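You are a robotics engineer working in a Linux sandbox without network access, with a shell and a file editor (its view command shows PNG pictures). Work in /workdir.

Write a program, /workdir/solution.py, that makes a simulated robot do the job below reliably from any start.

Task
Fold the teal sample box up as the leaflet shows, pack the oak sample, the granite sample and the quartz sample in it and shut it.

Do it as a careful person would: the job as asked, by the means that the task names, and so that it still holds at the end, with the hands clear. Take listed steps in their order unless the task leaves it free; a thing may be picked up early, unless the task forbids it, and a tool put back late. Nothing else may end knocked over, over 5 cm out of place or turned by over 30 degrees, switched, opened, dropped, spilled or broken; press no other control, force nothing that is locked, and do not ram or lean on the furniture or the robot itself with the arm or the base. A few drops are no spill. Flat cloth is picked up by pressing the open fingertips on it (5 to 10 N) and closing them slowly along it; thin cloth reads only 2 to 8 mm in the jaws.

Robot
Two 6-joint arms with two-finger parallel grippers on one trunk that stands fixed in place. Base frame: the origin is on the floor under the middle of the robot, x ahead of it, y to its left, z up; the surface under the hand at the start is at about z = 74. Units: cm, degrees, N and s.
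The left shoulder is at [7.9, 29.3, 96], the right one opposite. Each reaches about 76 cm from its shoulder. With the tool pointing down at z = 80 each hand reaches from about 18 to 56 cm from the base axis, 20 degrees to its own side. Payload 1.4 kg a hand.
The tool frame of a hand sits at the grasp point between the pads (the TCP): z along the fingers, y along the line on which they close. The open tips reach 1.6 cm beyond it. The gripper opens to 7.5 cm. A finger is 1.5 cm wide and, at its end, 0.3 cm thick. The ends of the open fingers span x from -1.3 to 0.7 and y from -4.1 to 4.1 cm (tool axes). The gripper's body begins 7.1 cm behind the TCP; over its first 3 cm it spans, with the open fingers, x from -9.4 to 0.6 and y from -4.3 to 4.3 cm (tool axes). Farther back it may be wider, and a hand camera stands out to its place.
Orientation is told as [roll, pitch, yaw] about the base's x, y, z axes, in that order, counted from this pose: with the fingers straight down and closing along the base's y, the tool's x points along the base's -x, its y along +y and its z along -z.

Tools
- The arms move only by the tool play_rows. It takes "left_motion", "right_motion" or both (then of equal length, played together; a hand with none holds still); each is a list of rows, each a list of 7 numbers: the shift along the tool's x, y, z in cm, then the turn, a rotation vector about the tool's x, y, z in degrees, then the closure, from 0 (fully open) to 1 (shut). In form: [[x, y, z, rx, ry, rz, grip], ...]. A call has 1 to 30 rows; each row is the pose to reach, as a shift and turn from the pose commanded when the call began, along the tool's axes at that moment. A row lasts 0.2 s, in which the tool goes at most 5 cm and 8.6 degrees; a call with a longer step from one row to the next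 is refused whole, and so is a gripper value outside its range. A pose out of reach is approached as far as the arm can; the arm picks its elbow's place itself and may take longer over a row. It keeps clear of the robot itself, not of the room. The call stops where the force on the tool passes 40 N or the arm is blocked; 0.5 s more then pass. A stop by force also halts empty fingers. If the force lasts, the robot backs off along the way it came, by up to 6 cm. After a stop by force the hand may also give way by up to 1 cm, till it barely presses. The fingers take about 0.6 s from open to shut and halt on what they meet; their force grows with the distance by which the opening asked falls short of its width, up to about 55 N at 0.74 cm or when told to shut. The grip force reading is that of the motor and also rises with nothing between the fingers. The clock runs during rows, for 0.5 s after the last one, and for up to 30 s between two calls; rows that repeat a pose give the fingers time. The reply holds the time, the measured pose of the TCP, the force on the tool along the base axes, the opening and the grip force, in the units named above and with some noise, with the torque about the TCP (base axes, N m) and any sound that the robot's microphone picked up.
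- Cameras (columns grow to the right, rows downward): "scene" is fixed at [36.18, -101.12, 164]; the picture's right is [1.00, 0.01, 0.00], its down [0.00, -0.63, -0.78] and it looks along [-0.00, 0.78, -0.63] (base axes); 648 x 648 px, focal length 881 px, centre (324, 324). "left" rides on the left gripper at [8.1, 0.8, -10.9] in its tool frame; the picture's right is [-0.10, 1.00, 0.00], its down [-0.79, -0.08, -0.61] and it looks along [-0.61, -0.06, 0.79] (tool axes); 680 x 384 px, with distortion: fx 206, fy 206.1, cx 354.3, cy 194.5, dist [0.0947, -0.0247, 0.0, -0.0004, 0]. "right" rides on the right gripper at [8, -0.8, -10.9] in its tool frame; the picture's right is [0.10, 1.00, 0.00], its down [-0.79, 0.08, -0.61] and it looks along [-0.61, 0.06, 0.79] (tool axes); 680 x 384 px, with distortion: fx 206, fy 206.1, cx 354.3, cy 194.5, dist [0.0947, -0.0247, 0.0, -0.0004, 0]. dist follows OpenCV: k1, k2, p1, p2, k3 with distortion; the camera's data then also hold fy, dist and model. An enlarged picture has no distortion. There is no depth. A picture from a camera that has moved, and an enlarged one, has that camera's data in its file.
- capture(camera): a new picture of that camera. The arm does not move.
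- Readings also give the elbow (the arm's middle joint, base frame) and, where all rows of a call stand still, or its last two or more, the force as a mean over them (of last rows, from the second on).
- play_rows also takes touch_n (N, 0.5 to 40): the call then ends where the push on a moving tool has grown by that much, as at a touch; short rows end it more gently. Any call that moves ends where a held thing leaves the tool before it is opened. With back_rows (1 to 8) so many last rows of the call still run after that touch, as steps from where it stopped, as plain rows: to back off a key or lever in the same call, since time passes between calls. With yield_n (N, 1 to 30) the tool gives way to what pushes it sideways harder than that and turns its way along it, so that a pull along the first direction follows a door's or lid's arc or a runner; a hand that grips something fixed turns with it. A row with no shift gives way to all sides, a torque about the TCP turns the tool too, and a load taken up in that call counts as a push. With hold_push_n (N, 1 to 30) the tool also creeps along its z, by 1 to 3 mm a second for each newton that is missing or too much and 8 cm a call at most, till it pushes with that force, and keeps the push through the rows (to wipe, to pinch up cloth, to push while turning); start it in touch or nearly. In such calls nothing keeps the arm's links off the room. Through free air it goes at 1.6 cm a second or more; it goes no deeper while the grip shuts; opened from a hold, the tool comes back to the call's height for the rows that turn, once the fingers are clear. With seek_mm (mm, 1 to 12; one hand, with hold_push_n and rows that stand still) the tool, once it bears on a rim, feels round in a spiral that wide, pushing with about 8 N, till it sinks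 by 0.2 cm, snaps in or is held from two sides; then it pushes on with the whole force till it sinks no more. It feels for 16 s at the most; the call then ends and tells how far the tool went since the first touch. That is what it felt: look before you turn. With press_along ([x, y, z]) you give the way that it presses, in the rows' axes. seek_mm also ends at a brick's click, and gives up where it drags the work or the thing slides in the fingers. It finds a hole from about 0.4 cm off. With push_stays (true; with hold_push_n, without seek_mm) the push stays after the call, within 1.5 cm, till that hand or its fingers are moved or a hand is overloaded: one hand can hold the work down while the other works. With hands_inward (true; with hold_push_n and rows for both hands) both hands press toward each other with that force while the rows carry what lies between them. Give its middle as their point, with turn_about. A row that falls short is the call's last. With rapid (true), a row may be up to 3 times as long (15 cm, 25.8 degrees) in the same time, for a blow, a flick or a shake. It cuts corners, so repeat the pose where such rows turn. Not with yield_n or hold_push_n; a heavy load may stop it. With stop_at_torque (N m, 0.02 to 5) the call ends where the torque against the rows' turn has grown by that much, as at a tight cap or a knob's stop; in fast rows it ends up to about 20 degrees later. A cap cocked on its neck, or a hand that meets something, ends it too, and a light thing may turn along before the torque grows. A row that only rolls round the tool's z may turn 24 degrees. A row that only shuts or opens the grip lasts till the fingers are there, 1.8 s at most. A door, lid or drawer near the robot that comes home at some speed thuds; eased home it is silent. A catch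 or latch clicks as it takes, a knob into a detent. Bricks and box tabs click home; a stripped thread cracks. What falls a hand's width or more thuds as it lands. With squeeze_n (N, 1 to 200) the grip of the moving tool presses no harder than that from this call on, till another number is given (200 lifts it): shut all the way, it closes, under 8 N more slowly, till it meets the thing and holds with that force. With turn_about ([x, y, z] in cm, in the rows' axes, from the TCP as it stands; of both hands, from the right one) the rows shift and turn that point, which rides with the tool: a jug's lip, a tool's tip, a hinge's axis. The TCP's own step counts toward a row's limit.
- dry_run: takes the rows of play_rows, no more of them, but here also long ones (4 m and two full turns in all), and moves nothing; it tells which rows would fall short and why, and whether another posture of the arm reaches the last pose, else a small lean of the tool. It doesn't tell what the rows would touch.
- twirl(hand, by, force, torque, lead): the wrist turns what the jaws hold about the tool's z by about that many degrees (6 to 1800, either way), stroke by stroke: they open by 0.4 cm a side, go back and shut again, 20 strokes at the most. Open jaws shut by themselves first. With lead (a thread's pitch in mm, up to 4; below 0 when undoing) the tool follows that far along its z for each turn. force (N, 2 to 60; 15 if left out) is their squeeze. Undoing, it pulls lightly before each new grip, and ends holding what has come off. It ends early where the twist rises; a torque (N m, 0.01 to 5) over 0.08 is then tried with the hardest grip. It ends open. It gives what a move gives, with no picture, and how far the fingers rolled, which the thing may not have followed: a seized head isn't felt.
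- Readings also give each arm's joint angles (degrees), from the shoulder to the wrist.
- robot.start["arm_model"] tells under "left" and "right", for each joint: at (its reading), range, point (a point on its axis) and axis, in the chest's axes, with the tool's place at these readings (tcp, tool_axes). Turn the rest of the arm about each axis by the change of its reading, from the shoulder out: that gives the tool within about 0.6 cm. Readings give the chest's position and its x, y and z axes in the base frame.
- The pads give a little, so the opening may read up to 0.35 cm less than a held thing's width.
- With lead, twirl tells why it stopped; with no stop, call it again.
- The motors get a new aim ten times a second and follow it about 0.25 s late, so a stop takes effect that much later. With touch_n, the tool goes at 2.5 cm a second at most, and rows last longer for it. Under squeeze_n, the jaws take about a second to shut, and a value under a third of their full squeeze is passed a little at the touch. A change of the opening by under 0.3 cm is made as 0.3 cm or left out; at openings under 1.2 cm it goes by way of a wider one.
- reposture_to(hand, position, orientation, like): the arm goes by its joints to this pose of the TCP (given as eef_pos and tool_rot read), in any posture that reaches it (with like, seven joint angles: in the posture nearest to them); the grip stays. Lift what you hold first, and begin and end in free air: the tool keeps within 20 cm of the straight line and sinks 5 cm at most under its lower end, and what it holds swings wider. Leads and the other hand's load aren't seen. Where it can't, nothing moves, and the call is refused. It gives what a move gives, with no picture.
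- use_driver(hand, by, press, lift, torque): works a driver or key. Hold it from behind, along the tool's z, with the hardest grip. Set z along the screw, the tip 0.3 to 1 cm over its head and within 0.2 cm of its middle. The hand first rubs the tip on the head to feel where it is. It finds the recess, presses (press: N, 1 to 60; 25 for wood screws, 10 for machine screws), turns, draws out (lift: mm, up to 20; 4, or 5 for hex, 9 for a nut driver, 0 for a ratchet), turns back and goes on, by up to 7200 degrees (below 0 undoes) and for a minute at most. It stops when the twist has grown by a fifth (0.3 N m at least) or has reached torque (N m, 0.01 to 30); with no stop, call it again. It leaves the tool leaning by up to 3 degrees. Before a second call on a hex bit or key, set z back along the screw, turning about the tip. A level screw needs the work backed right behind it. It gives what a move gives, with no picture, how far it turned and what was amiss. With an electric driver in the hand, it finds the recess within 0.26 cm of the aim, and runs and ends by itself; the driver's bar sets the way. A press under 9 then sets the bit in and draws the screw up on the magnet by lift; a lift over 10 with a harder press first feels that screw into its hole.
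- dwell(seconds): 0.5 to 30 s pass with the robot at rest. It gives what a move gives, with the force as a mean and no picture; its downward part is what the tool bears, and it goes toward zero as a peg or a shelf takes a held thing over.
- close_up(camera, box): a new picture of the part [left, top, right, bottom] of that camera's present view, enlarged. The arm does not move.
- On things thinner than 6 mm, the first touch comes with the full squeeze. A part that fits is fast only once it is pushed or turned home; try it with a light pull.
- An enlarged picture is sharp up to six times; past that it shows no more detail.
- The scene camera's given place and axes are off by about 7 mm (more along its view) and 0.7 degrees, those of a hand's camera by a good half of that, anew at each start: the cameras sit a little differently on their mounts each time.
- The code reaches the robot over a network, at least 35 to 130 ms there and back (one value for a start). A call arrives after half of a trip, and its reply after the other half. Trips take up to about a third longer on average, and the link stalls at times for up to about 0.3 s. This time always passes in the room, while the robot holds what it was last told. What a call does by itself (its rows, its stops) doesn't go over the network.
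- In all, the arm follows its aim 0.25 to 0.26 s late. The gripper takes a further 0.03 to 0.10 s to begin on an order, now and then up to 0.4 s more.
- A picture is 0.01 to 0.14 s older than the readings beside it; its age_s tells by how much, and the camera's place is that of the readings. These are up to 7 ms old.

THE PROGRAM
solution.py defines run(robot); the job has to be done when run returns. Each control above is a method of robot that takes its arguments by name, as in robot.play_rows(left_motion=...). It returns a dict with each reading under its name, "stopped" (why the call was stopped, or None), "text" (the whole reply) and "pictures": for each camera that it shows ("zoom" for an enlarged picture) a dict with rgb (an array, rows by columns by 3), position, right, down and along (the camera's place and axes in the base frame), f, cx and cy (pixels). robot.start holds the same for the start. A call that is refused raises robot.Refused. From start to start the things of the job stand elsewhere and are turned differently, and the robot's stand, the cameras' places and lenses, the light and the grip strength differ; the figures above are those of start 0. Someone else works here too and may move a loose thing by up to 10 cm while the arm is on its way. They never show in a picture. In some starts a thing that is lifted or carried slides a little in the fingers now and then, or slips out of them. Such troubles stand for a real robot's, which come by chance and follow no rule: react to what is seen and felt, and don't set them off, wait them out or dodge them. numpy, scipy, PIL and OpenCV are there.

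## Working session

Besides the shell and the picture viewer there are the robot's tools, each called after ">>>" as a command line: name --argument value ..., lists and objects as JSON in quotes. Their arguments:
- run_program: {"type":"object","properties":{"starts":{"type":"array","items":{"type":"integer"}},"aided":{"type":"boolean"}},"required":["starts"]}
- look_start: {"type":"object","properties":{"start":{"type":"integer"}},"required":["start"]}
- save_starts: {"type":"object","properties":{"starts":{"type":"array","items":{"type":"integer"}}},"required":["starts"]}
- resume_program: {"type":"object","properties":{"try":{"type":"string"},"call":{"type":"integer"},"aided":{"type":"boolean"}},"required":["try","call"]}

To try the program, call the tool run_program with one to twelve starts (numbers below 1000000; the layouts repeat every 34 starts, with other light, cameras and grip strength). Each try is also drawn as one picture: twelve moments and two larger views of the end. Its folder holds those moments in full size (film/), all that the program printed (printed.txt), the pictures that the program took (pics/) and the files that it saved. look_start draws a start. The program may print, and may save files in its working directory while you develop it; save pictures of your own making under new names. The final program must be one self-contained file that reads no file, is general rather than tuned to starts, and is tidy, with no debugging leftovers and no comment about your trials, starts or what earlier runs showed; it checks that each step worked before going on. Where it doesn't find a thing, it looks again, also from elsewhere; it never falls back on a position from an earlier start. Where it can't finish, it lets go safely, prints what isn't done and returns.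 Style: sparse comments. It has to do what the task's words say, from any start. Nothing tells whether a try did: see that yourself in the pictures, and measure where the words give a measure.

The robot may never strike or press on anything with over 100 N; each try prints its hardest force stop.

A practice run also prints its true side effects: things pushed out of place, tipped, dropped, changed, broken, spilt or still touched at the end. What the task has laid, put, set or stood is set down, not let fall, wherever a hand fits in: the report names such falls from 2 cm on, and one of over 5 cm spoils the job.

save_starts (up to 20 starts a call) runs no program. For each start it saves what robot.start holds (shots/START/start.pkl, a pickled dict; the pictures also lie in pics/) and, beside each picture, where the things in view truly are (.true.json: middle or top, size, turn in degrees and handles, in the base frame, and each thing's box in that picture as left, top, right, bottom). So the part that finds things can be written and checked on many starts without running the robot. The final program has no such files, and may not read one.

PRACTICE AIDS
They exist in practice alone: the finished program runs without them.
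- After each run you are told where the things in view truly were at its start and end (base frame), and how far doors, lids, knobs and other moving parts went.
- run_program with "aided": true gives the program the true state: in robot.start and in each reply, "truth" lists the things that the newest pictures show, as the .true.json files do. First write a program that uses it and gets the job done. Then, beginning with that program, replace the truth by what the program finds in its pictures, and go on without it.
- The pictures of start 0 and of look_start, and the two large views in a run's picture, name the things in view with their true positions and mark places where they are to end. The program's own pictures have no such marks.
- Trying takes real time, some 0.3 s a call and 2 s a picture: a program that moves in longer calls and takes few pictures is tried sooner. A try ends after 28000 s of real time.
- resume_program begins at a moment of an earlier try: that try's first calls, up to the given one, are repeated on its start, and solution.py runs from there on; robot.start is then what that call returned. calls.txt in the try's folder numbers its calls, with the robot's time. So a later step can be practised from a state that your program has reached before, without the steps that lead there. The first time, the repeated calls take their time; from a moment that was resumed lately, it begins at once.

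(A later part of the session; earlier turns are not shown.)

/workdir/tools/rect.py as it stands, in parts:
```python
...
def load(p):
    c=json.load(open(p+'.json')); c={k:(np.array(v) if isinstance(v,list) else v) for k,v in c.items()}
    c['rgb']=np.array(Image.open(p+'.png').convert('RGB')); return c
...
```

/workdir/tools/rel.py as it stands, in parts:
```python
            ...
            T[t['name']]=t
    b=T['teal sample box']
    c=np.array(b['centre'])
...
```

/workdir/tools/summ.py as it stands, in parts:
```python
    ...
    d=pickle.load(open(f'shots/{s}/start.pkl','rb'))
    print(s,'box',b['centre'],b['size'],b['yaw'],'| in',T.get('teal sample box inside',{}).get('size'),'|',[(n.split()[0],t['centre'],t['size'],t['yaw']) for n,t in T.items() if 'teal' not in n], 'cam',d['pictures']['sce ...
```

View /workdir/scratch/a.png

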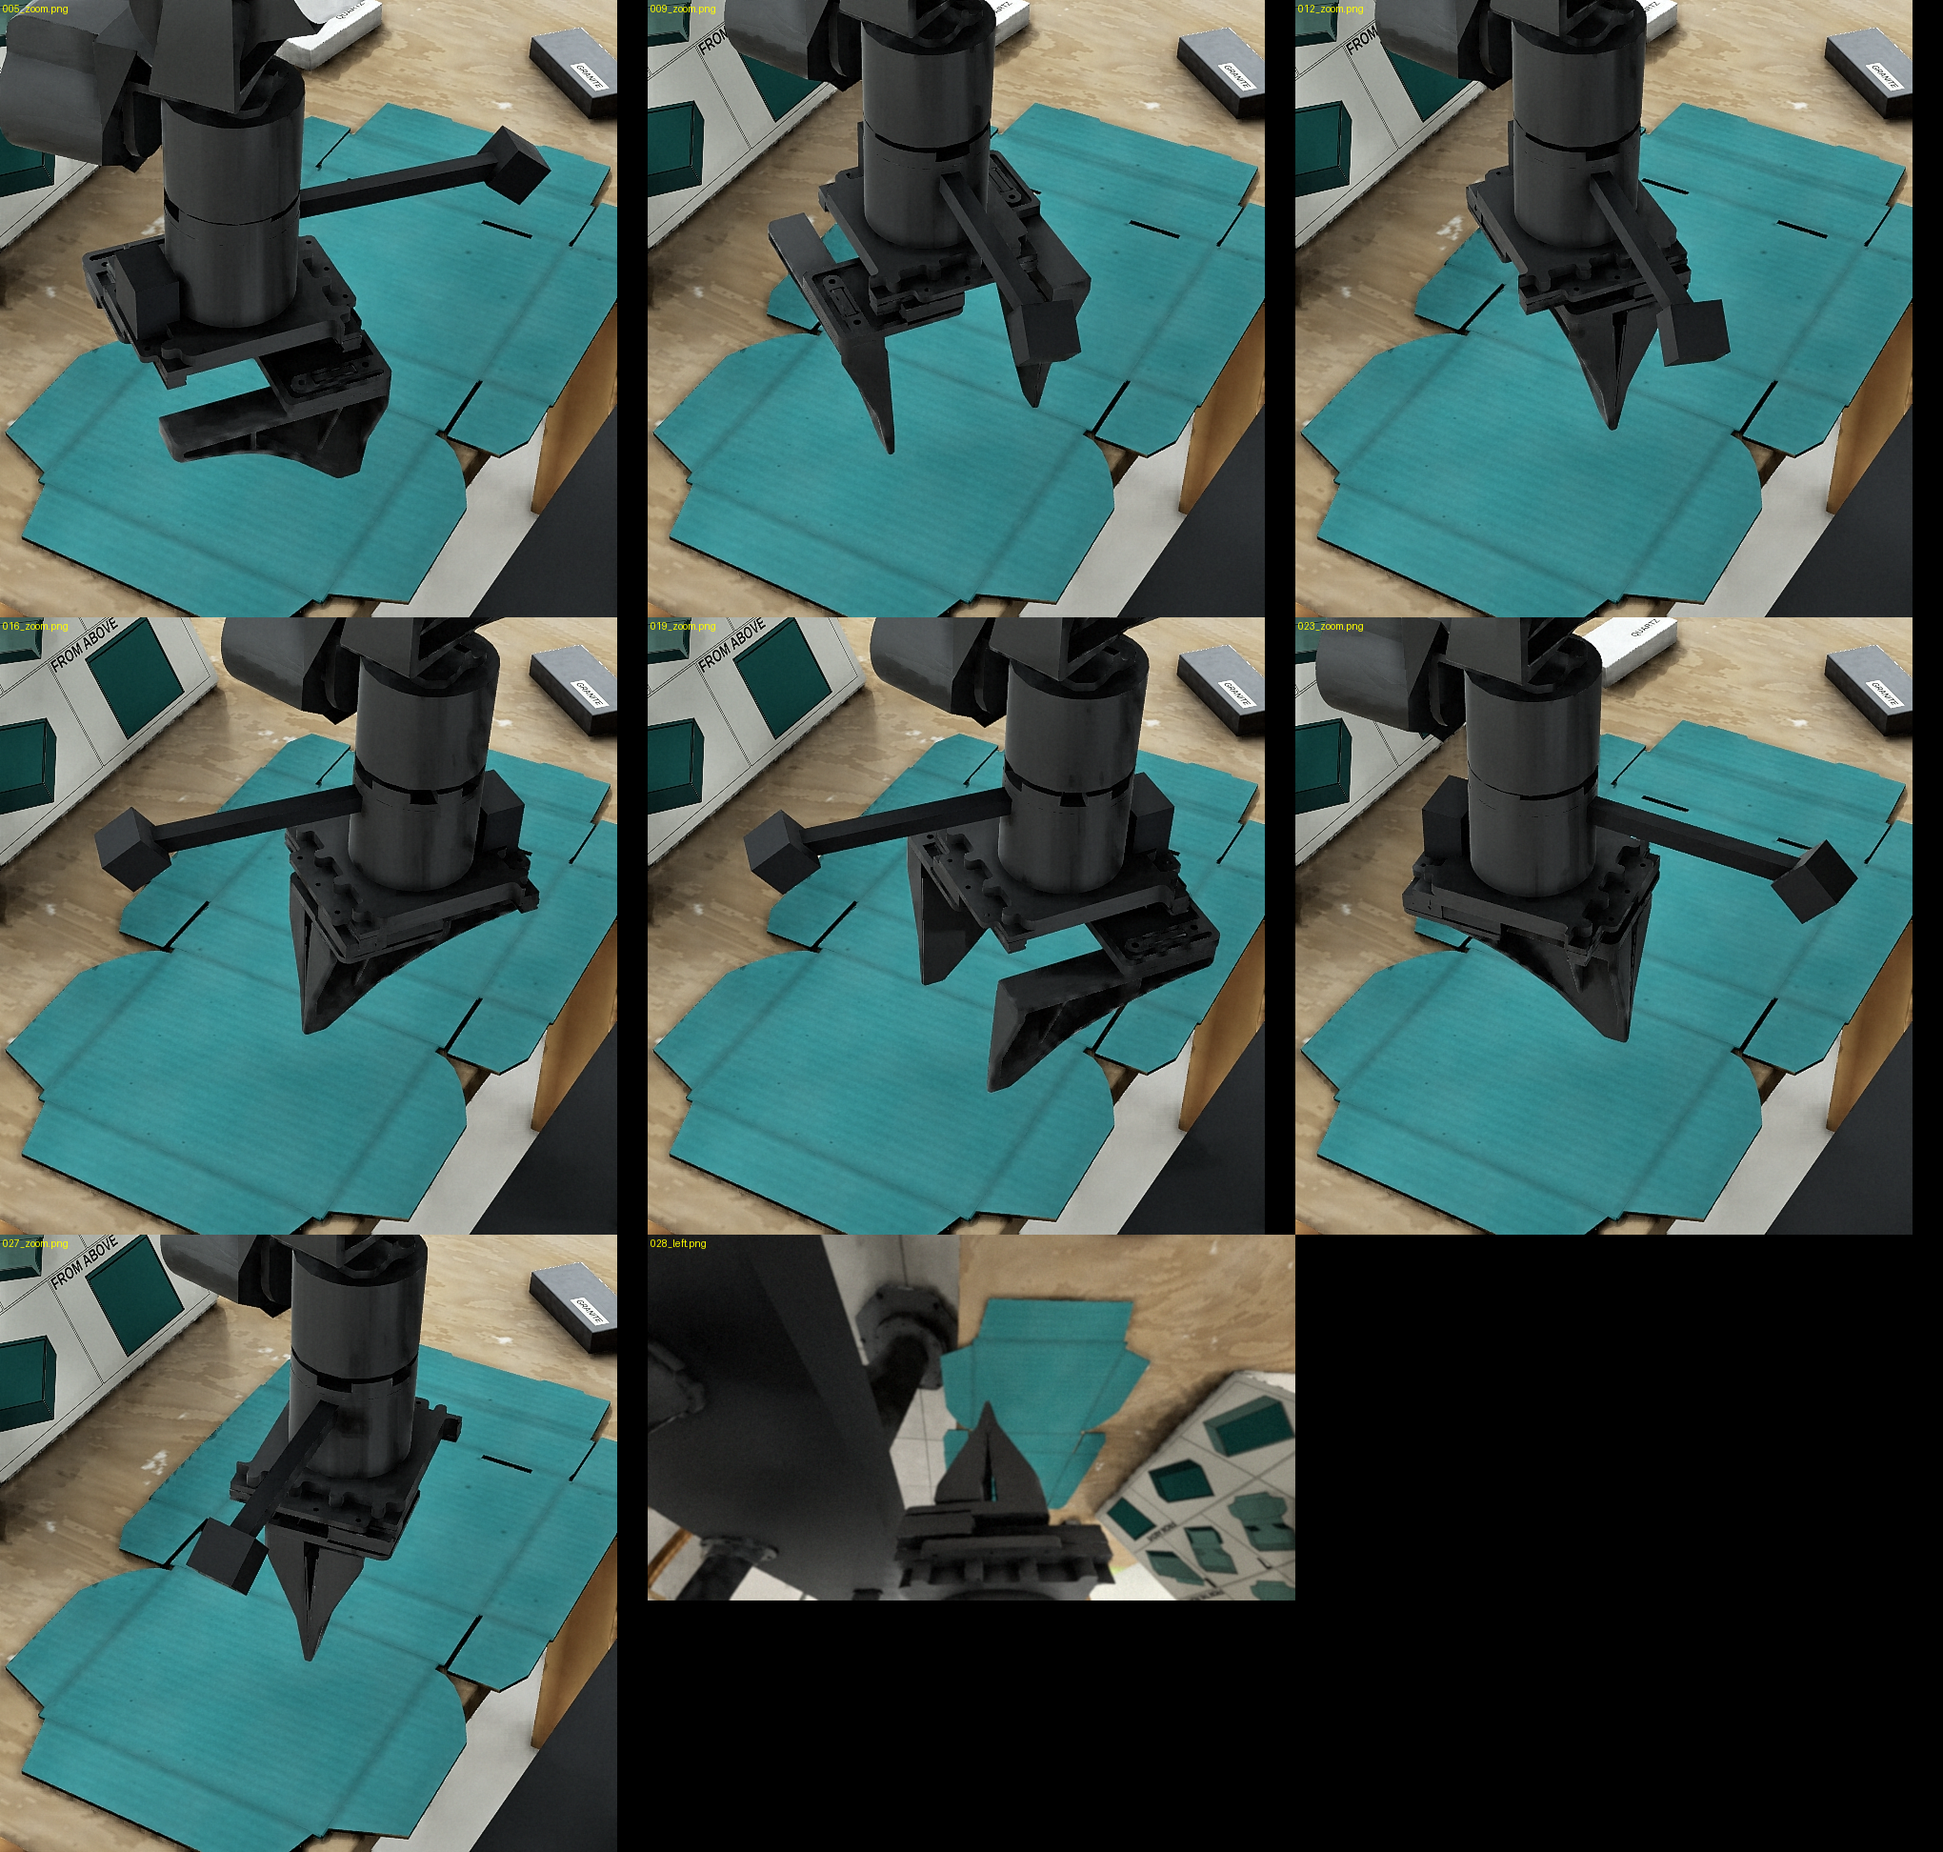

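```bash
cd /workdir; cat > kin.py <<'E'
import numpy as np
from scipy.spatial.transform import Rotation as Rot
R0=np.diag([-1.,1.,-1.])
def rpy(r,p,y): return Rot.from_euler('xyz',[r,p,y],degrees=True).as_matrix()@R0
def to_rpy(R): return Rot.from_matrix(R@R0.T).as_euler('xyz',degrees=True)
def rot(a,deg):
    a=np.asarray(a,float); x,y,z=a/np.linalg.norm(a); t=np.radians(deg)
    K=np.array([[0,-z,y],[z,0,-x],[-y,x,0]])
    return np.eye(3)+np.sin(t)*K+(1-np.cos(t))*K@K
J=[0,1,3,4,5,6]
class Kin:
    def __init__(s,m,chest=(0,0,96.)):
        s.at=np.array(m['at'])[J];s.rng=np.array(m['range'])[J];s.pt=np.array(m['point'])[J]+chest
        s.ax=np.array(m['axis'])[J];s.tcp=np.array(m['tcp'])+chest
        s.R=Rot.from_matrix(np.array(m['tool_axes']).T).as_matrix()
    def fk(s,q):
        R=np.eye(3);t=np.zeros(3);P=[];A=[]
        for i in range(6):
            p=R@s.pt[i]+t;a=R@s.ax[i];P.append(p);A.append(a)
            Q=rot(a,q[i]-s.at[i]);R=Q@R;t=Q@(t-p)+p
        return R@s.tcp+t,R@s.R,np.array(P),np.array(A)
    def ik(s,p,R,q,it=40):
        q=np.array(q,float)
        for _ in range(it):
            t,Q,P,A=s.fk(q)
            e=np.r_[p-t,15*Rot.from_matrix(R@Q.T).as_rotvec()]
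            if np.linalg.norm(e)<.01:break
            Jm=np.r_[np.cross(A,t-P).T,15*A.T]
            dq=np.degrees(np.linalg.solve(Jm.T@Jm+.3*np.eye(6),Jm.T@e))
            dq*=min(1,25/np.abs(dq).max())
            q=np.clip(q+dq,s.rng[:,0],s.rng[:,1])
        return q,np.linalg.norm(e)
E
python3 - <<'E'
import pickle,numpy as np,sys
sys.path.insert(0,'/workdir')
from kin import *
np.set_printoptions(precision=2,suppress=True)
for s in [0,2]:
  d=pickle.load(open(f'/workdir/shots/{s}/start.pkl','rb'))
  for h in ['left','right']:
    k=Kin(d['arm_model'][h])
    t,R,P,A=k.fk([0,0,90,0,90,0]);print(h,t,R.T.round(2).tolist());print(np.c_[P,A])
k=Kin(d['arm_model']['left'])
t,R,P,A=k.fk([10.8,-11.5,138.1,53,90,-112.9]);print(t,to_rpy(R))
c=d['pictures']['scene']
for p in ([28,32,90],[25,35,95],[32,25,88]):
  v=np.array(p)-c['position'];v/=np.linalg.norm(v)
  for name in ['y','-y','x','-x']:
    for spin in range(0,360,30):
      a=np.cross(v,[0,0,1]);a/=np.linalg.norm(a);z=rot(v,spin)@np.cross(v,a)
      if 'y' in name: y=v*(-1 if '-' in name else 1);x=np.cross(y,z)
      else: x=v*(-1 if '-' in name else 1);y=np.cross(z,x)
      R=np.c_[x,y,z];q,e=k.ik(np.array(p),R,k.at)
      if e<.1 and z[2]<-.3: print(p,name,spin,to_rpy(R),q)
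E
```

```text
left [ 56.53  30.   123.99] [[0.0, 0.0, -1.0], [0.0, 1.0, 0.0], [1.0, -0.0, 0.0]]
[[  6.    30.    91.91   0.     0.    -1.  ]
 [  8.    29.99  96.     0.     1.     0.  ]
 [  8.    30.   122.4    0.     1.     0.  ]
 [ 32.5   29.99 128.4    0.     1.     0.  ]
 [ 39.9   30.   132.35   0.    -0.     1.  ]
 [ 43.42  30.   128.39  -1.     0.    -0.  ]]
right [ 56.53 -30.   124.01] [[0.0, 0.0, -1.0], [0.0, 1.0, 0.0], [1.0, -0.0, 0.0]]
[[  6.   -30.    91.91   0.     0.     1.  ]
 [  8.   -30.    96.    -0.     1.     0.  ]
 [  8.   -30.   122.4   -0.     1.     0.  ]
 [ 32.5  -29.99 128.41  -0.     1.     0.  ]
 [ 39.9  -30.   132.36   0.     0.    -1.  ]
 [ 43.43 -30.   128.41   1.    -0.     0.  ]]
left [ 56.52  30.01 124.  ] [[-0.0, 0.0, -1.0], [-0.0, 1.0, 0.0], [1.0, 0.0, -0.0]]
[[  6.    30.    91.91   0.     0.    -1.  ]
 [  8.    29.99  96.    -0.     1.     0.  ]
 [  8.    30.   122.4   -0.     1.     0.  ]
 [ 32.49  30.   128.4   -0.     1.     0.  ]
 [ 39.9   30.   132.36   0.     0.     1.  ]
 [ 43.42  30.   128.41  -1.    -0.     0.  ]]
right [ 56.53 -30.   123.99] [[0.0, 0.0, -1.0], [0.0, 1.0, 0.0], [1.0, -0.0, 0.0]]
[[  6.   -30.    91.91   0.     0.     1.  ]
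 [  8.   -30.    96.    -0.     1.     0.  ]
 [  8.   -30.   122.4   -0.     1.    -0.  ]
 [ 32.5  -30.   128.39  -0.     1.     0.  ]
 [ 39.9  -30.   132.34   0.     0.    -1.  ]
 [ 43.43 -30.   128.4    1.    -0.     0.  ]]
[28.24 29.89 88.07] [   0.37    0.16 -123.7 ]
[28, 32, 90] y 0 [ -43.08   -0.   -148.56] [  22.45   15.84  119.88   81.36  113.74 -118.  ]
[28, 32, 90] y 30 [ -47.2    21.42 -170.08] [  35.55    5.44  140.37   63.08  133.74 -113.27]
[28, 32, 90] y 60 [-61.87  39.24 161.65] [  44.52    2.88  161.88   33.6   157.37 -117.42]
[28, 32, 90] -y 0 [43.08  0.   31.44] [  9.67  25.77 104.69  81.13 120.97  50.08]
[28, 32, 90] -y 30 [ 47.2  -21.42   9.92] [ 22.61   9.64 124.63  62.05 138.77  49.42]
[28, 32, 90] -y 60 [ 61.87 -39.24 -18.35] [ 35.69  -5.   148.33  33.24 158.54  39.12]
[28, 32, 90] -x 0 [  0.    43.08 -58.56] [ 19.43  28.86 108.6   78.49 115.54 -30.72]
[28, 32, 90] -x 30 [ 30.    43.08 -58.56] [ 31.82  17.81 128.21  59.6  135.47 -27.93]
[28, 32, 90] -x 60 [ 60.    43.08 -58.56] [ 42.39  12.92 149.2   31.25 157.95 -32.81]
[25, 35, 95] y 30 [ -46.46   21.69 -170.99] [  32.95  -14.46  143.65   75.58  135.18 -118.  ]
[25, 35, 95] -y 0 [42.35  0.   30.26] [  4.94  13.2  108.73  85.78 123.39  43.67]
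[25, 35, 95] -y 30 [ 46.46 -21.69   9.01] [ 18.47  -6.34 127.83  68.15 139.52  41.34]
[25, 35, 95] -y 60 [ 61.25 -39.8  -19.14] [ 33.11 -28.46 150.85  44.36 157.69  29.26]
[25, 35, 95] x 60 [-60.   -42.35 120.26] [ 28.96 -53.42 158.99  51.84 156.41 109.13]
[25, 35, 95] -x 0 [  0.    42.35 -59.74] [ 15.9   14.72 114.97  83.63 117.81 -35.35]
[25, 35, 95] -x 30 [ 30.    42.35 -59.74] [ 29.5    0.17 134.2   67.14 136.53 -32.74]
[25, 35, 95] -x 60 [ 60.    42.35 -59.74] [ 41.94 -11.48 155.76  44.35 158.05 -37.17]
[32, 25, 88] y 0 [ -40.16    0.   -148.79] [  30.63   28.95  104.39   83.32  107.71 -112.23]
[32, 25, 88] y 30 [ -44.26   22.47 -169.21] [  42.44   21.63  124.09   65.12  129.59 -106.19]
[32, 25, 88] y 60 [-59.35  41.44 163.05] [  50.4    23.02  142.66   41.1   154.66 -105.08]
[32, 25, 88] -y 0 [40.16  0.   31.21] [ 18.61  37.61  89.48  85.72 114.59  57.17]
[32, 25, 88] -y 30 [ 44.26 -22.47  10.79] [ 30.77  24.57 108.72  68.02 134.73  59.65]
[32, 25, 88] -y 60 [ 59.35 -41.44 -16.95] [ 42.55  15.73 129.99  44.29 157.17  56.6 ]
[32, 25, 88] -x 0 [ -0.    40.16 -58.79] [ 27.12  41.48  90.43  83.78 109.79 -25.23]
[32, 25, 88] -x 30 [ 30.    40.16 -58.79] [ 38.35  32.24 109.79  65.76 131.57 -20.89]
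[32, 25, 88] -x 60 [ 60.    40.16 -58.79] [ 47.58  29.58 128.74  42.86 155.81 -21.23]
```

```bash
cd /workdir; cat > dev.py <<'E'
import numpy as np, json, pickle, os
from scipy.spatial.transform import Rotation as Rot
from kin import *
np.set_printoptions(precision=2,suppress=True,linewidth=200)
def rv(R): return Rot.from_matrix(R).as_rotvec(degrees=True)
def vr(w): return Rot.from_rotvec(w,degrees=True).as_matrix()
def proj(c,P):
    d=np.asarray(P,float)-c['position']; z=d@c['along']; x=d@c['right']/z; y=d@c['down']/z
    if 'dist' in c and c['dist'] is not None:
        k1,k2,p1,p2,k3=c['dist']; r2=x*x+y*y; g=1+k1*r2+k2*r2*r2+k3*r2**3
        x,y=x*g+2*p1*x*y+p2*(r2+2*x*x),y*g+p1*(r2+2*y*y)+2*p2*x*y
    return np.stack([c['cx']+c['f']*x,c['cy']+c.get('fy',c['f'])*y],-1)
class Bot:
    def __init__(s,robot):
        s.r=robot;s.last=robot.start;s.n=0
        s.cmd={h:[np.array(robot.start[h+'_eef_pos']),rpy(*robot.start[h+'_tool_rot']),0.] for h in('left','right')}
        s.scene=robot.start.get('pictures',{}).get('scene');s.truth={}
        s.upd(robot.start)
    def upd(s,r):
        for t in r.get('truth',[]) or []: s.truth[t['name'].replace('teal sample box ','')]=t
    def save(s,name):
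        pickle.dump((s.cmd,s.scene,s.truth,s.n),open(f'/workdir/scratch/{name}.pkl','wb'));print('CHECKPOINT',name,'call',s.n)
    def load(s,name):
        s.cmd,s.scene,s.truth,s.n=pickle.load(open(f'/workdir/scratch/{name}.pkl','rb'))
    def call(s,f,**kw):
        s.n+=1;r=getattr(s.r,f)(**kw);s.upd(r);return r
    def path(s,h,wps,v,w):
        p,R,g=s.cmd[h];out=[]
        for wp in wps:
            p1=np.array(wp[0],float) if wp[0] is not None else p;R1=wp[1] if len(wp)>1 and wp[1] is not None else R;g1=wp[2] if len(wp)>2 else g
            a=rv(R.T@R1);n=int(max(np.linalg.norm(p1-p)/v,np.linalg.norm(a)/w)-1e-9)+1
            out+=[(p+(p1-p)*k/n,R@vr(a*k/n),g1) for k in range(1,n+1)];p,R,g=p1,R1,g1
        return out
    def go(s,left=None,right=None,v=3.,w=8.,rest=2,**kw):
        P={h:s.path(h,x,v,w) for h,x in(('left',left),('right',right)) if x}
        n=max(map(len,P.values()))+rest
        for h in P:P[h]+=[P[h][-1]]*(n-len(P[h]))
        for i in range(0,n,30):
            m={}
            for h in P:
                p,R,g=s.cmd[h]
                m[h+'_motion']=[[float(x) for x in(*(R.T@(q-p)),*rv(R.T@Q),gg)] for q,Q,gg in P[h][i:i+30]]
            r=s.last=s.call('play_rows',**m,**kw)
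            for h in P:s.cmd[h]=list(P[h][i:i+30][-1])
            if r['stopped']:
                for h in P:s.cmd[h][:2]=np.array(r[h+'_eef_pos']),rpy(*r[h+'_tool_rot'])
                break
        for h in P:
            print(s.n,h[0],s.cmd[h][0],to_rpy(s.cmd[h][1]).round(0),'err',np.array(r[h+'_eef_pos'])-s.cmd[h][0],rv(rpy(*r[h+'_tool_rot'])@s.cmd[h][1].T).round(1),'F',r.get(h+'_mean force',r[h+'_wrist_force']),'w',r[h+'_gripper_width'],r['stopped'] or '',[l for l in r['text'].split('\n') if 'sound' in l or 'short' in l or 'heard' in l] or '')
        return r
    def zoom(s,P,half):
        c=s.scene;x,y=proj(c,P);h=half*c['f']/((np.array(P)-c['position'])@c['along'])
        h=min(h,323);x=np.clip(x,h,648-h);y=np.clip(y,h,648-h)
        r=s.call('close_up',camera='scene',box=[int(x-h),int(y-h),int(x+h),int(y+h)]);s.show(r);return r
    def cap(s,c):
        r=s.call('capture',camera=c);s.show(r);return r
    def show(s,r):
        T={t['name'].replace('teal sample box ',''):t for t in r.get('truth',[]) or []}
        b=T.get('teal sample box')
        print('   pic',s.n,(b['centre'],b['yaw'],b['tilt']) if b else '',{k:t['now'] for k,t in T.items() if abs(t.get('now',0))>.5})
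    def box(s):
        b=s.truth['teal sample box'];c=np.array(b['centre']);c[2]=74.;return c,b['yaw']
E
cat > solution.py <<'E'
import sys,os;sys.path.insert(0,'/workdir')
print(os.getcwd(),os.listdir('.'))
from dev import *
def run(robot):
    b=Bot(robot)
    b.go(right=[([25,-40,100],rpy(0,0,0))])
    for o,g in [((40.16,0,31.21),1),((0,40.16,-58.79),1),((0,40.16,-58.79),0)]:
        b.go(left=[([32,25,88],rpy(*o),g)],rest=5)
        r=b.zoom([32,25,90],10)
        pickle.dump((b.last,r['pictures']['zoom']),open(f'prof{b.n}.pkl','wb'))
    b.go(left=[([30,20,85],rpy(0,0,0),1)],rest=4)
    for z in [78,77,76.5,76,75.5,75,74.5,74,73.5,73,74,75,76,77]:
        b.go(left=[([30,20,z],)],v=2,rest=3)
E
```

```text
(no output)
```

>>> run_program --starts '[2]' --aided true

```text
start 2: the program ran to its end; ended at 37 s after 22 calls; force stops 0; side effects: none; picture: runs/007_start2/film.png
truly, at the start (base frame, cm): teal sample box middle [38.0, 2.9, 74.1], turned 4.0 degrees; oak sample middle [39.7, 46.0, 75.0], turned 92.0 degrees; teal sample box inside top [37.9, 3.1, 74.3], turned 4.0 degrees; granite sample middle [36.8, -26.3, 75.0], turned 143.0 degrees; quartz sample middle [57.8, -21.0, 75.0], turned -96.0 degrees; teal sample box left front ear middle [26.6, -8.6, 74.1], turned to -0.0 degrees (shut 90.0, open 0.0); teal sample box left back ear middle [25.2, 12.6, 74.1], turned to 0.0 degrees (shut 90.0, open 0.0); teal sample box back wall middle [37.2, 13.5, 74.1], turned to -0.0 degrees (shut 90.0, open 0.0); teal sample box inner wall middle [39.1, -13.2, 74.1], turned to -0.0 degrees (shut 90.0, open 0.0); teal sample box wall top middle [38.9, -10.4, 74.1], turned to -0.0 degrees (shut 90.0, open 0.0); teal sample box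 front wall middle [38.7, -7.7, 74.1], turned to -0.0 degrees (shut 90.0, open 0.0); teal sample box left side middle [25.9, 2.1, 74.1], turned to 0.0 degrees (shut 90.0, open 0.0); teal sample box left lid wing middle [25.4, 23.2, 74.1], turned to 0.0 degrees (shut 90.0, open 0.0); teal sample box lid middle [36.5, 23.6, 74.1], turned to 0.0 degrees (shut 90.0, open 0.0); teal sample box right back ear middle [49.3, 14.3, 74.1], turned to 0.0 degrees (shut 90.0, open 0.0); teal sample box right lid wing middle [47.6, 24.7, 74.1], turned to 0.0 degrees (shut 90.0, open 0.0)
truly, at the end (base frame, cm): teal sample box middle [38.0, 2.9, 74.2], turned 4.0 degrees; oak sample middle [39.7, 46.0, 75.0], turned 92.0 degrees; teal sample box inside top [38.0, 3.1, 74.3], turned 4.0 degrees; granite sample middle [36.8, -26.3, 75.0], turned 143.0 degrees; quartz sample middle [57.8, -21.0, 75.0], turned -96.0 degrees; teal sample box left lid wing middle [25.4, 23.2, 74.2], turned to 0.1 degrees (shut 90.0, open 0.0); teal sample box lid middle [36.5, 23.6, 74.1], turned to 0.0 degrees (shut 90.0, open 0.0); teal sample box left back ear middle [25.2, 12.6, 74.2], turned to 0.0 degrees (shut 90.0, open 0.0); teal sample box back wall middle [37.2, 13.5, 74.2], turned to -0.0 degrees (shut 90.0, open 0.0); teal sample box lid flap middle [35.9, 33.2, 74.2], turned to 0.0 degrees (shut 90.0, open 0.0); teal sample box left side middle [25.9, 2.1, 74.2], turned to 0.0 degrees (shut 90.0, open 0.0); teal sample box right lid wing middle [47.6, 24.7, 74.2], turned to 0.0 degrees (shut 90.0, open 0.0); teal sample box right back ear middle [49.3, 14.3, 74.2], turned to -0.0 degrees (shut 90.0, open 0.0); teal sample box right side middle [50.0, 3.8, 74.2], turned to -0.0 degrees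 (shut 90.0, open 0.0); teal sample box left front ear middle [26.6, -8.6, 74.2], turned to 0.0 degrees (shut 90.0, open 0.0); teal sample box front wall middle [38.7, -7.7, 74.2], turned to 0.0 degrees (shut 90.0, open 0.0)
truly, parts that move: teal sample box left front ear turns from 90 (shut) to 0 (open) degrees: -0 at the start, -0 to -0 on the way, 0 at the end; teal sample box left back ear turns from 90 (shut) to 0 (open) degrees: 0 at the start, 0 to 0 on the way, 0 at the end; teal sample box back wall turns from 90 (shut) to 0 (open) degrees: -0 at the start, -0 to -0 on the way, -0 at the end; teal sample box inner wall turns from 90 (shut) to 0 (open) degrees: -0 at the start, -0 to -0 on the way, -0 at the end; teal sample box wall top turns from 90 (shut) to 0 (open) degrees: -0 at the start, -0 to -0 on the way, -0 at the end; teal sample box front wall turns from 90 (shut) to 0 (open) degrees: -0 at the start, -0 to -0 on the way, 0 at the end; teal sample box left side turns from 90 (shut) to 0 (open) degrees: 0 at the start, 0 to 0 on the way, 0 at the end; teal sample box left lid wing turns from 90 (shut) to 0 (open) degrees: 0 at the start, 0 to 0.1 on the way, 0.1 at the end
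/workdir/runs/007_start2 ['.link', 'solution.py', 'printed.txt', 'pics']
1 r [ 25. -40. 100.] [-0.  0.  0.] err [-0.2   0.18 -0.14] [-0.2 -0.1 -0.4] F [-1.03, 0.45, -0.71] w 7.5  
2 l [32. 25. 88.] [40.  0. 31.] err [ 0.19 -0.27  0.16] [-1.  -1.  -0.3] F [-0.47, -0.01, 0.22] w 0.0  
   pic 3 ([38.0, 2.9, 74.1], 4.0, 0) {}
4 l [32. 25. 88.] [  0.  40. -59.] err [ 0.11  0.15 -0.04] [ 0.6 -0.1  0.3] F [0.93, -0.58, -0.17] w 0.0  
   pic 5 ([38.0, 2.9, 74.1], 4.0, 0) {}
6 l [32. 25. 88.] [  0.  40. -59.] err [ 0.    0.1  -0.11] [0.5 0.2 0.1] F [0.93, -0.14, -0.16] w 7.5  
   pic 7 ([38.0, 2.9, 74.1], 4.0, 0) {}
8 l [30. 20. 85.] [ 0.  0. -0.] err [ 0.06  0.05 -0.18] [ 0.4  0.3 -0.8] F [0.91, -0.3, -0.08] w 0.0  
9 l [30. 20. 78.] [ 0.  0. -0.] err [0.32 0.01 0.45] [-0.  -0.8 -0.6] F [-0.13, -0.14, 0.39] w 0.0  
10 l [30. 20. 77.] [ 0.  0. -0.] err [0.3  0.   0.39] [-0.  -0.8 -0.6] F [0.12, 0.02, 0.39] w 0.0  
11 l [30.  20.  76.5] [ 0.  0. -0.] err [0.24 0.   0.34] [ 0.1 -0.7 -0.6] F [0.29, -0.04, 0.47] w 0.0  
12 l [30. 20. 76.] [ 0.  0. -0.] err [0.22 0.02 0.34] [ 0.1 -0.7 -0.6] F [-0.31, 0.01, 0.3] w 0.0  
13 l [30.  20.  75.5] [ 0.  0. -0.] err [0.17 0.   0.41] [ 0.1 -0.7 -0.6] F [0.2, -0.26, 0.37] w 0.0  
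14 l [30. 20. 75.] [ 0.  0. -0.] err [ 0.2  -0.02  0.77] [ 0.1 -0.7 -0.6] F [0.44, 0.47, 5.42] w 0.0  
15 l [30.  20.  74.5] [ 0.  0. -0.] err [0.22 0.02 1.25] [-0.  -0.7 -0.5] F [-0.51, 0.81, 10.42] w 0.0  
16 l [30. 20. 74.] [ 0.  0. -0.] err [0.22 0.01 1.73] [-0.  -0.6 -0.5] F [-1.05, 1.91, 16.4] w 0.0  
17 l [30.  20.  73.5] [ 0.  0. -0.] err [0.22 0.01 2.22] [ 0.1 -0.4 -0.5] F [-1.27, 2.18, 21.7] w 0.0  
18 l [30. 20. 73.] [ 0.  0. -0.] err [ 0.2  -0.09  2.71] [ 0.2 -0.  -0.6] F [-1.18, 2.49, 25.23] w 0.0  
19 l [30. 20. 74.] [ 0.  0. -0.] err [ 0.23 -0.02  1.76] [ 0.1  0.1 -0.5] F [0.28, 0.94, 16.32] w 0.0  
20 l [30. 20. 75.] [ 0.  0. -0.] err [ 0.23 -0.02  0.79] [ 0.1 -0.  -0.5] F [0.83, 0.08, 7.37] w 0.0  
21 l [30. 20. 76.] [ 0.  0. -0.] err [ 0.12 -0.04 -0.18] [ 0.1  0.1 -0.4] F [0.86, -0.38, -0.67] w 0.0  
22 l [30. 20. 77.] [ 0.  0. -0.] err [ 0.    0.02 -0.26] [ 0.1  0.1 -0.3] F [0.61, -0.13, -0.52] w 0.0
```

```bash
cd /workdir; cat > scratch/p.py <<'E'
import sys;sys.path.insert(0,'/workdir')
from dev import *
import cv2
from PIL import Image
out=[]
for n,ax in[(3,0),(5,1),(7,1)]:
    r,c=pickle.load(open(f'runs/007_start2/prof{n}.pkl','rb'))
    p=np.array(r['left_eef_pos']);R=rpy(*r['left_tool_rot']);s=36
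    u,v=np.meshgrid(np.arange(-11,9,1/s) if ax==0 else np.arange(-8,8,1/s),np.arange(-12,5,1/s))
    P=p+u[...,None]*R[:,ax]+v[...,None]*R[:,2]
    px=proj(c,P).astype(np.float32)-.5
    im=cv2.remap(c['rgb'],px[...,0],px[...,1],cv2.INTER_CUBIC)
    im=(255*(im/255.)**.6).astype(np.uint8)
    for a in range(int(u.min()),10):
        x=int((a-u.min())*s);im[::4,x:x+1]=(255,255,0);cv2.putText(im,str(a),(x,12),0,.4,(255,0,0))
    for a in range(-12,5):
        y=(a+12)*s;im[y,::4]=(255,255,0);cv2.putText(im,str(a),(0,y),0,.4,(255,0,0))
    out.append(im)
Image.fromarray(np.hstack(out)).save('scratch/a.png')
E
python3 scratch/p.py
```

```text
(no output)
```

View /workdir/scratch/a.png

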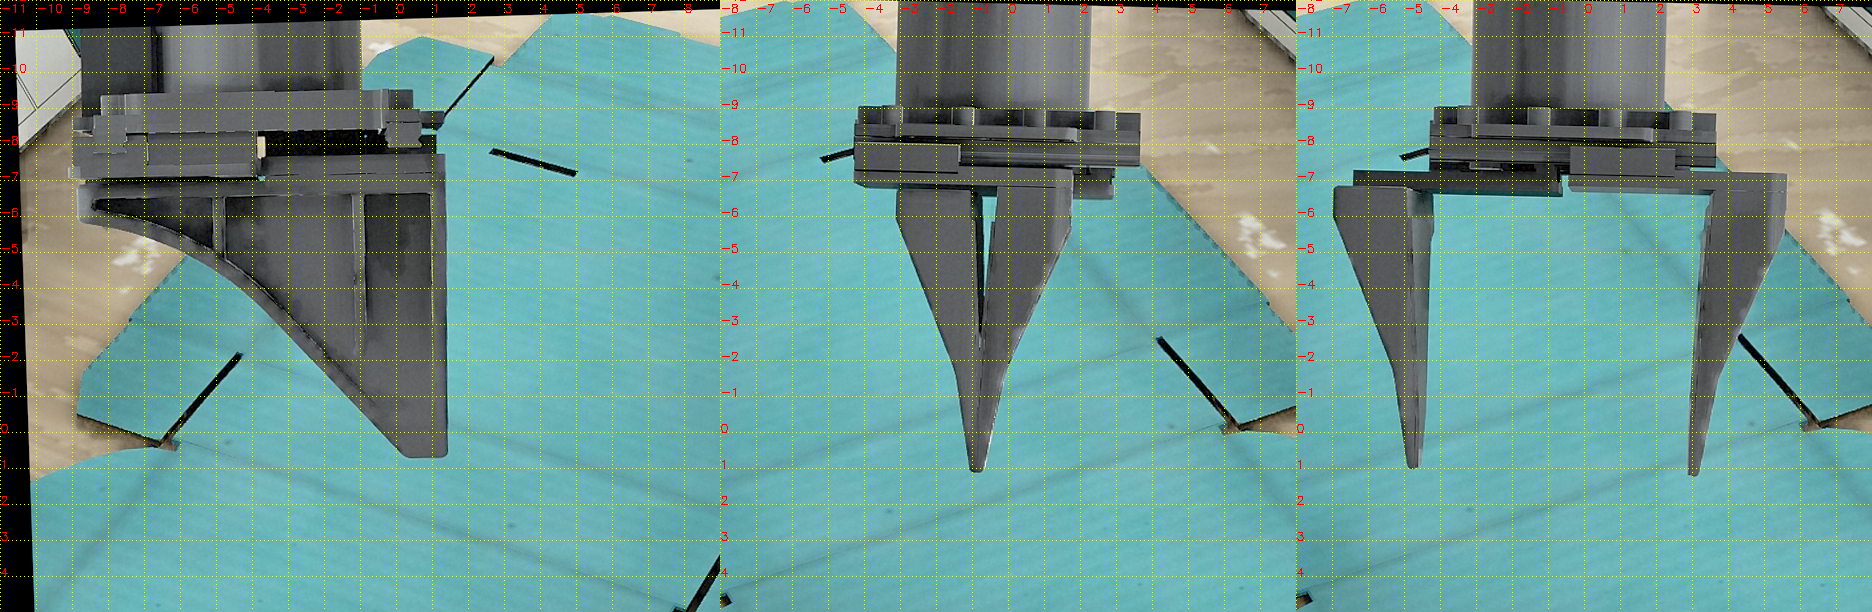

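```bash
cd /workdir
cat > solution.py <<'E'
import sys,os;sys.path.insert(0,'/workdir')
from dev import *
def run(robot):
    b=Bot(robot)
    c,yaw=b.box();Rb=rot([0,0,1],yaw)
    def W(u,v,h,R,g=1,off=(0,0,1.6)): return (c+Rb@[u,v,h]-R@off,R,g)
    RL=Rb@rpy(-20,0,0);RR=Rb@rpy(10,0,0)
    b.go(left=[W(-3,7,8,RL),W(-3,7,1,RL)],right=[W(16,-2,12,RR),W(16,-2,1.5,RR)])
    b.go(left=[W(-3,7,-1.5,RL)],right=[W(16,-2,-.6,RR)],v=1)
    b.zoom(c+[8,0,2],14)
    b.go(right=[W(15.3,-2,-.5,RR)],v=.5)
    b.go(right=[W(14.2,-2,-.4,RR)],v=.5)
    b.zoom(c+[8,0,2],14)
    b.go(right=[W(14,-2,1.2,RR)],v=.3)
    b.zoom(c+[8,0,2],14)
    b.go(right=[W(13,-2,2.8,RR)],v=.5)
    b.zoom(c+[8,0,2],14)
    for u in [12,10.3,9,8]:
        b.go(right=[W(u,-2,2.8,RR)],v=.5)
        b.zoom(c+[8,0,2],14)
        b.go(right=[W(16,-2,2.8,RR)],v=1)
        b.zoom(c+[8,0,2],14)
    b.call('dwell',seconds=20)
    b.zoom(c+[8,0,2],14)
    b.save('e1')
E
```

```text
(no output)
```

>>> run_program --starts '[2]' --aided true

```text
start 2: the program ran to its end; ended at 56 s after 28 calls; force stops 0; side effects: none; picture: runs/008_start2/film.png
truly, at the start (base frame, cm): teal sample box middle [38.0, 2.9, 74.1], turned 4.0 degrees; oak sample middle [39.7, 46.0, 75.0], turned 92.0 degrees; teal sample box inside top [37.9, 3.1, 74.3], turned 4.0 degrees; granite sample middle [36.8, -26.3, 75.0], turned 143.0 degrees; quartz sample middle [57.8, -21.0, 75.0], turned -96.0 degrees; teal sample box left front ear middle [26.6, -8.6, 74.1], turned to -0.0 degrees (shut 90.0, open 0.0); teal sample box left back ear middle [25.2, 12.6, 74.1], turned to 0.0 degrees (shut 90.0, open 0.0); teal sample box back wall middle [37.2, 13.5, 74.1], turned to -0.0 degrees (shut 90.0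, open 0.0); teal sample box inner wall middle [39.1, -13.2, 74.1], turned to -0.0 degrees (shut 90.0, open 0.0); teal sample box wall top middle [38.9, -10.4, 74.1], turned to -0.0 degrees (shut 90.0, open 0.0); teal sample box front wall middle [38.7, -7.7, 74.1], turned to -0.0 degrees (shut 90.0, open 0.0); teal sample box left side middle [25.9, 2.1, 74.1], turned to 0.0 degrees (shut 90.0, open 0.0); teal sample box left lid wing middle [25.4, 23.2, 74.1], turned to 0.0 degrees (shut 90.0, open 0.0); teal sample box lid middle [36.5, 23.6, 74.1], turned to 0.0 degrees (shut 90.0, open 0.0); teal sample box right back ear middle [49.3, 14.3, 74.1], turned to 0.0 degrees (shut 90.0, open 0.0); teal sample box right lid wing middle [47.6, 24.7, 74.1], turned to 0.0 degrees (shut 90.0, open 0.0)
truly, at the end (base frame, cm): teal sample box middle [38.0, 2.9, 74.1], turned 4.0 degrees; oak sample middle [39.7, 46.0, 75.0], turned 92.0 degrees; teal sample box inside top [37.9, 3.1, 74.3], turned 4.0 degrees; granite sample middle [36.8, -26.3, 75.0], turned 143.0 degrees; quartz sample middle [57.8, -21.0, 75.0], turned -96.0 degrees; teal sample box back wall middle [37.2, 13.5, 74.1], turned to -0.0 degrees (shut 90.0, open 0.0); teal sample box left back ear middle [25.2, 12.6, 74.1], turned to 0.0 degrees (shut 90.0, open 0.0); teal sample box left side middle [25.9, 2.1, 74.1], turned to 0.0 degrees (shut 90.0, open 0.0); teal sample box lid middle [36.5, 23.6, 74.1], turned to 0.0 degrees (shut 90.0, open 0.0); teal sample box right back ear middle [49.3, 14.3, 74.1], turned to 0.0 degrees (shut 90.0, open 0.0); teal sample box left lid wing middle [25.4, 23.2, 74.1], turned to 0.0 degrees (shut 90.0, open 0.0); teal sample box right side middle [50.0, 3.8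, 74.1], turned to 0.0 degrees (shut 90.0, open 0.0); teal sample box front wall middle [38.7, -7.7, 74.1], turned to -0.0 degrees (shut 90.0, open 0.0); teal sample box right lid wing middle [47.6, 24.7, 74.1], turned to 0.0 degrees (shut 90.0, open 0.0); teal sample box left front ear middle [26.6, -8.6, 74.1], turned to -0.0 degrees (shut 90.0, open 0.0); teal sample box right front ear middle [50.8, -6.9, 74.1], turned to -0.0 degrees (shut 90.0, open 0.0)
truly, parts that move: teal sample box left front ear turns from 90 (shut) to 0 (open) degrees: -0 at the start, -0 to -0 on the way, -0 at the end; teal sample box left back ear turns from 90 (shut) to 0 (open) degrees: 0 at the start, 0 to 0 on the way, 0 at the end; teal sample box back wall turns from 90 (shut) to 0 (open) degrees: -0 at the start, -0 to -0 on the way, -0 at the end; teal sample box inner wall turns from 90 (shut) to 0 (open) degrees: -0 at the start, -0 to -0 on the way, -0 at the end; teal sample box wall top turns from 90 (shut) to 0 (open) degrees: -0 at the start, -0 to -0 on the way, -0 at the end; teal sample box front wall turns from 90 (shut) to 0 (open) degrees: -0 at the start, -0 to -0 on the way, -0 at the end; teal sample box left side turns from 90 (shut) to 0 (open) degrees: 0 at the start, 0 to 0 on the way, 0 at the end; teal sample box left lid wing turns from 90 (shut) to 0 (open) degrees: 0 at the start, 0 to 0 on the way, 0 at the end
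1 r [54.12  1.74 77.08] [10.  0.  4.] err [-9.57 -6.52 14.9 ] [-4.5  0.6 -2.1] F [-1.5, -0.7, -1.3] w 0.0  ['right hand out of reach, approached as far as the arm can: row 7 (row 7: joint 4 at its end (1 is at the shoulder); short by 0.7 cm and 0.0 degrees)']
2 l [34.48 10.22 74.  ] [-20.   0.   4.] err [ 0.28 -0.07  5.1 ] [ 0.4 -0.7  0.1] F [-0.34, -0.16, 0.66] w 0.0  
2 r [54.12  1.74 74.98] [10.  0.  4.] err [-9.33 -6.43 14.46] [-4.4  0.4 -2.1] F [2.23, 1.46, 0.27] w 0.0  
   pic 3 ([38.0, 2.9, 74.1], 4.0, 0) {}
4 r [53.42  1.69 75.08] [10.  0.  4.] err [-9.18 -6.61 14.22] [-4.6  0.7 -2. ] F [2.86, 1.14, 0.06] w 0.0  
5 r [52.32  1.62 75.18] [10.  0.  4.] err [-9.23 -6.6  14.32] [-4.6  0.6 -1.4] F [2.49, 1.06, 0.07] w 0.0  
   pic 6 ([38.0, 2.9, 74.1], 4.0, 0) {}
7 r [52.12  1.6  76.78] [10.  0.  4.] err [-9.15 -6.53 13.85] [-4.6  0.6 -1.4] F [-0.25, -0.65, -0.5] w 0.0  
   pic 8 ([38.0, 2.9, 74.1], 4.0, 0) {}
9 r [51.13  1.53 78.38] [10.  0.  4.] err [-8.94 -6.27 14.08] [-4.3  0.1 -1.3] F [0.96, 0.29, -0.1] w 0.0  
   pic 10 ([38.0, 2.9, 74.1], 4.0, 0) {}
11 r [50.13  1.46 78.38] [10.  0.  4.] err [-9.1  -6.32 14.36] [-4.4  0.5 -1.3] F [1.88, 1.11, 0.61] w 0.0  
   pic 12 ([38.0, 2.9, 74.1], 4.0, 0) {}
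13 r [54.12  1.74 78.38] [10.  0.  4.] err [-10.02  -6.23  15.55] [-3.3 -1.3 -1.9] F [-1.8, -1.2, -0.7] w 0.0  ['right hand out of reach, approached as far as the arm can: row 4 (row 4: joint 4 at its end (1 is at the shoulder); short by 0.7 cm and 0.0 degrees)']
   pic 14 ([38.0, 2.9, 74.1], 4.0, 0) {}
15 r [48.43  1.35 78.38] [10.  0.  4.] err [-9.83 -6.33 14.25] [-4.1  0.2 -1.3] F [1.75, 0.98, 0.67] w 0.0  
   pic 16 ([38.0, 2.9, 74.1], 4.0, 0) {}
17 r [54.12  1.74 78.38] [10.  0.  4.] err [-9.84 -6.07 15.56] [-3.1 -1.7 -1.9] F [-0.67, -0.11, -0.15] w 0.0  
   pic 18 ([38.0, 2.9, 74.1], 4.0, 0) {}
19 r [47.14  1.26 78.38] [10.  0.  4.] err [-9.85 -6.27 14.3 ] [-4.   0.2 -1.3] F [1.59, 1.22, 0.2] w 0.0  
   pic 20 ([38.0, 2.9, 74.1], 4.0, 0) {}
21 r [54.12  1.74 78.38] [10.  0.  4.] err [-9.87 -6.02 15.78] [-2.9 -2.1 -1.9] F [-1.22, -0.67, -0.32] w 0.0  
   pic 22 ([38.0, 2.9, 74.1], 4.0, 0) {}
23 r [46.14  1.19 78.38] [10.  0.  4.] err [-9.89 -6.17 14.3 ] [-4.   0.3 -1.3] F [1.46, 0.7, 0.36] w 0.0  
   pic 24 ([38.0, 2.9, 74.1], 4.0, 0) {}
25 r [54.12  1.74 78.38] [10.  0.  4.] err [-9.87 -5.98 15.57] [-3.  -1.9 -1.9] F [-1.14, -0.37, 0.25] w 0.0  
   pic 26 ([38.0, 2.9, 74.1], 4.0, 0) {}
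   pic 28 ([38.0, 2.9, 74.1], 4.0, 0) {}
CHECKPOINT e1 call 28
```

```bash
cd /workdir; cat > scratch/top.py <<'E'
import sys;sys.path.insert(0,'/workdir')
from dev import *
import cv2
from PIL import Image
out=[]
s=3.2
for n in range(34):
    d=pickle.load(open(f'shots/{n}/start.pkl','rb'));c=d['pictures']['scene']
    y,x=np.meshgrid(np.arange(60,-60,-1/s),np.arange(90,5,-1/s))
    P=np.stack([x,y,74+0*x],-1)
    px=proj(c,P).astype(np.float32)-.5
    im=cv2.remap(c['rgb'],px[...,0],px[...,1],cv2.INTER_LINEAR)
    f=lambda x,y:(int((60-y)*s),int((90-x)*s))
    for sy in(30,-30): cv2.circle(im,f(6,sy),int(53.4*s),(255,255,0),1)
    for xx in range(10,90,10): im[f(xx,0)[1],::6]=(255,0,255)
    im[::4,f(0,0)[0]]=(255,0,255)
    cv2.putText(im,str(n),(3,20),0,.7,(255,0,0),2)
    out.append(im)
out.append(out[0]*0)
Image.fromarray(np.vstack([np.hstack(out[i:i+5]) for i in range(0,35,5)])).save('scratch/a.png')
E
python3 scratch/top.py
```

```text
(no output)
```

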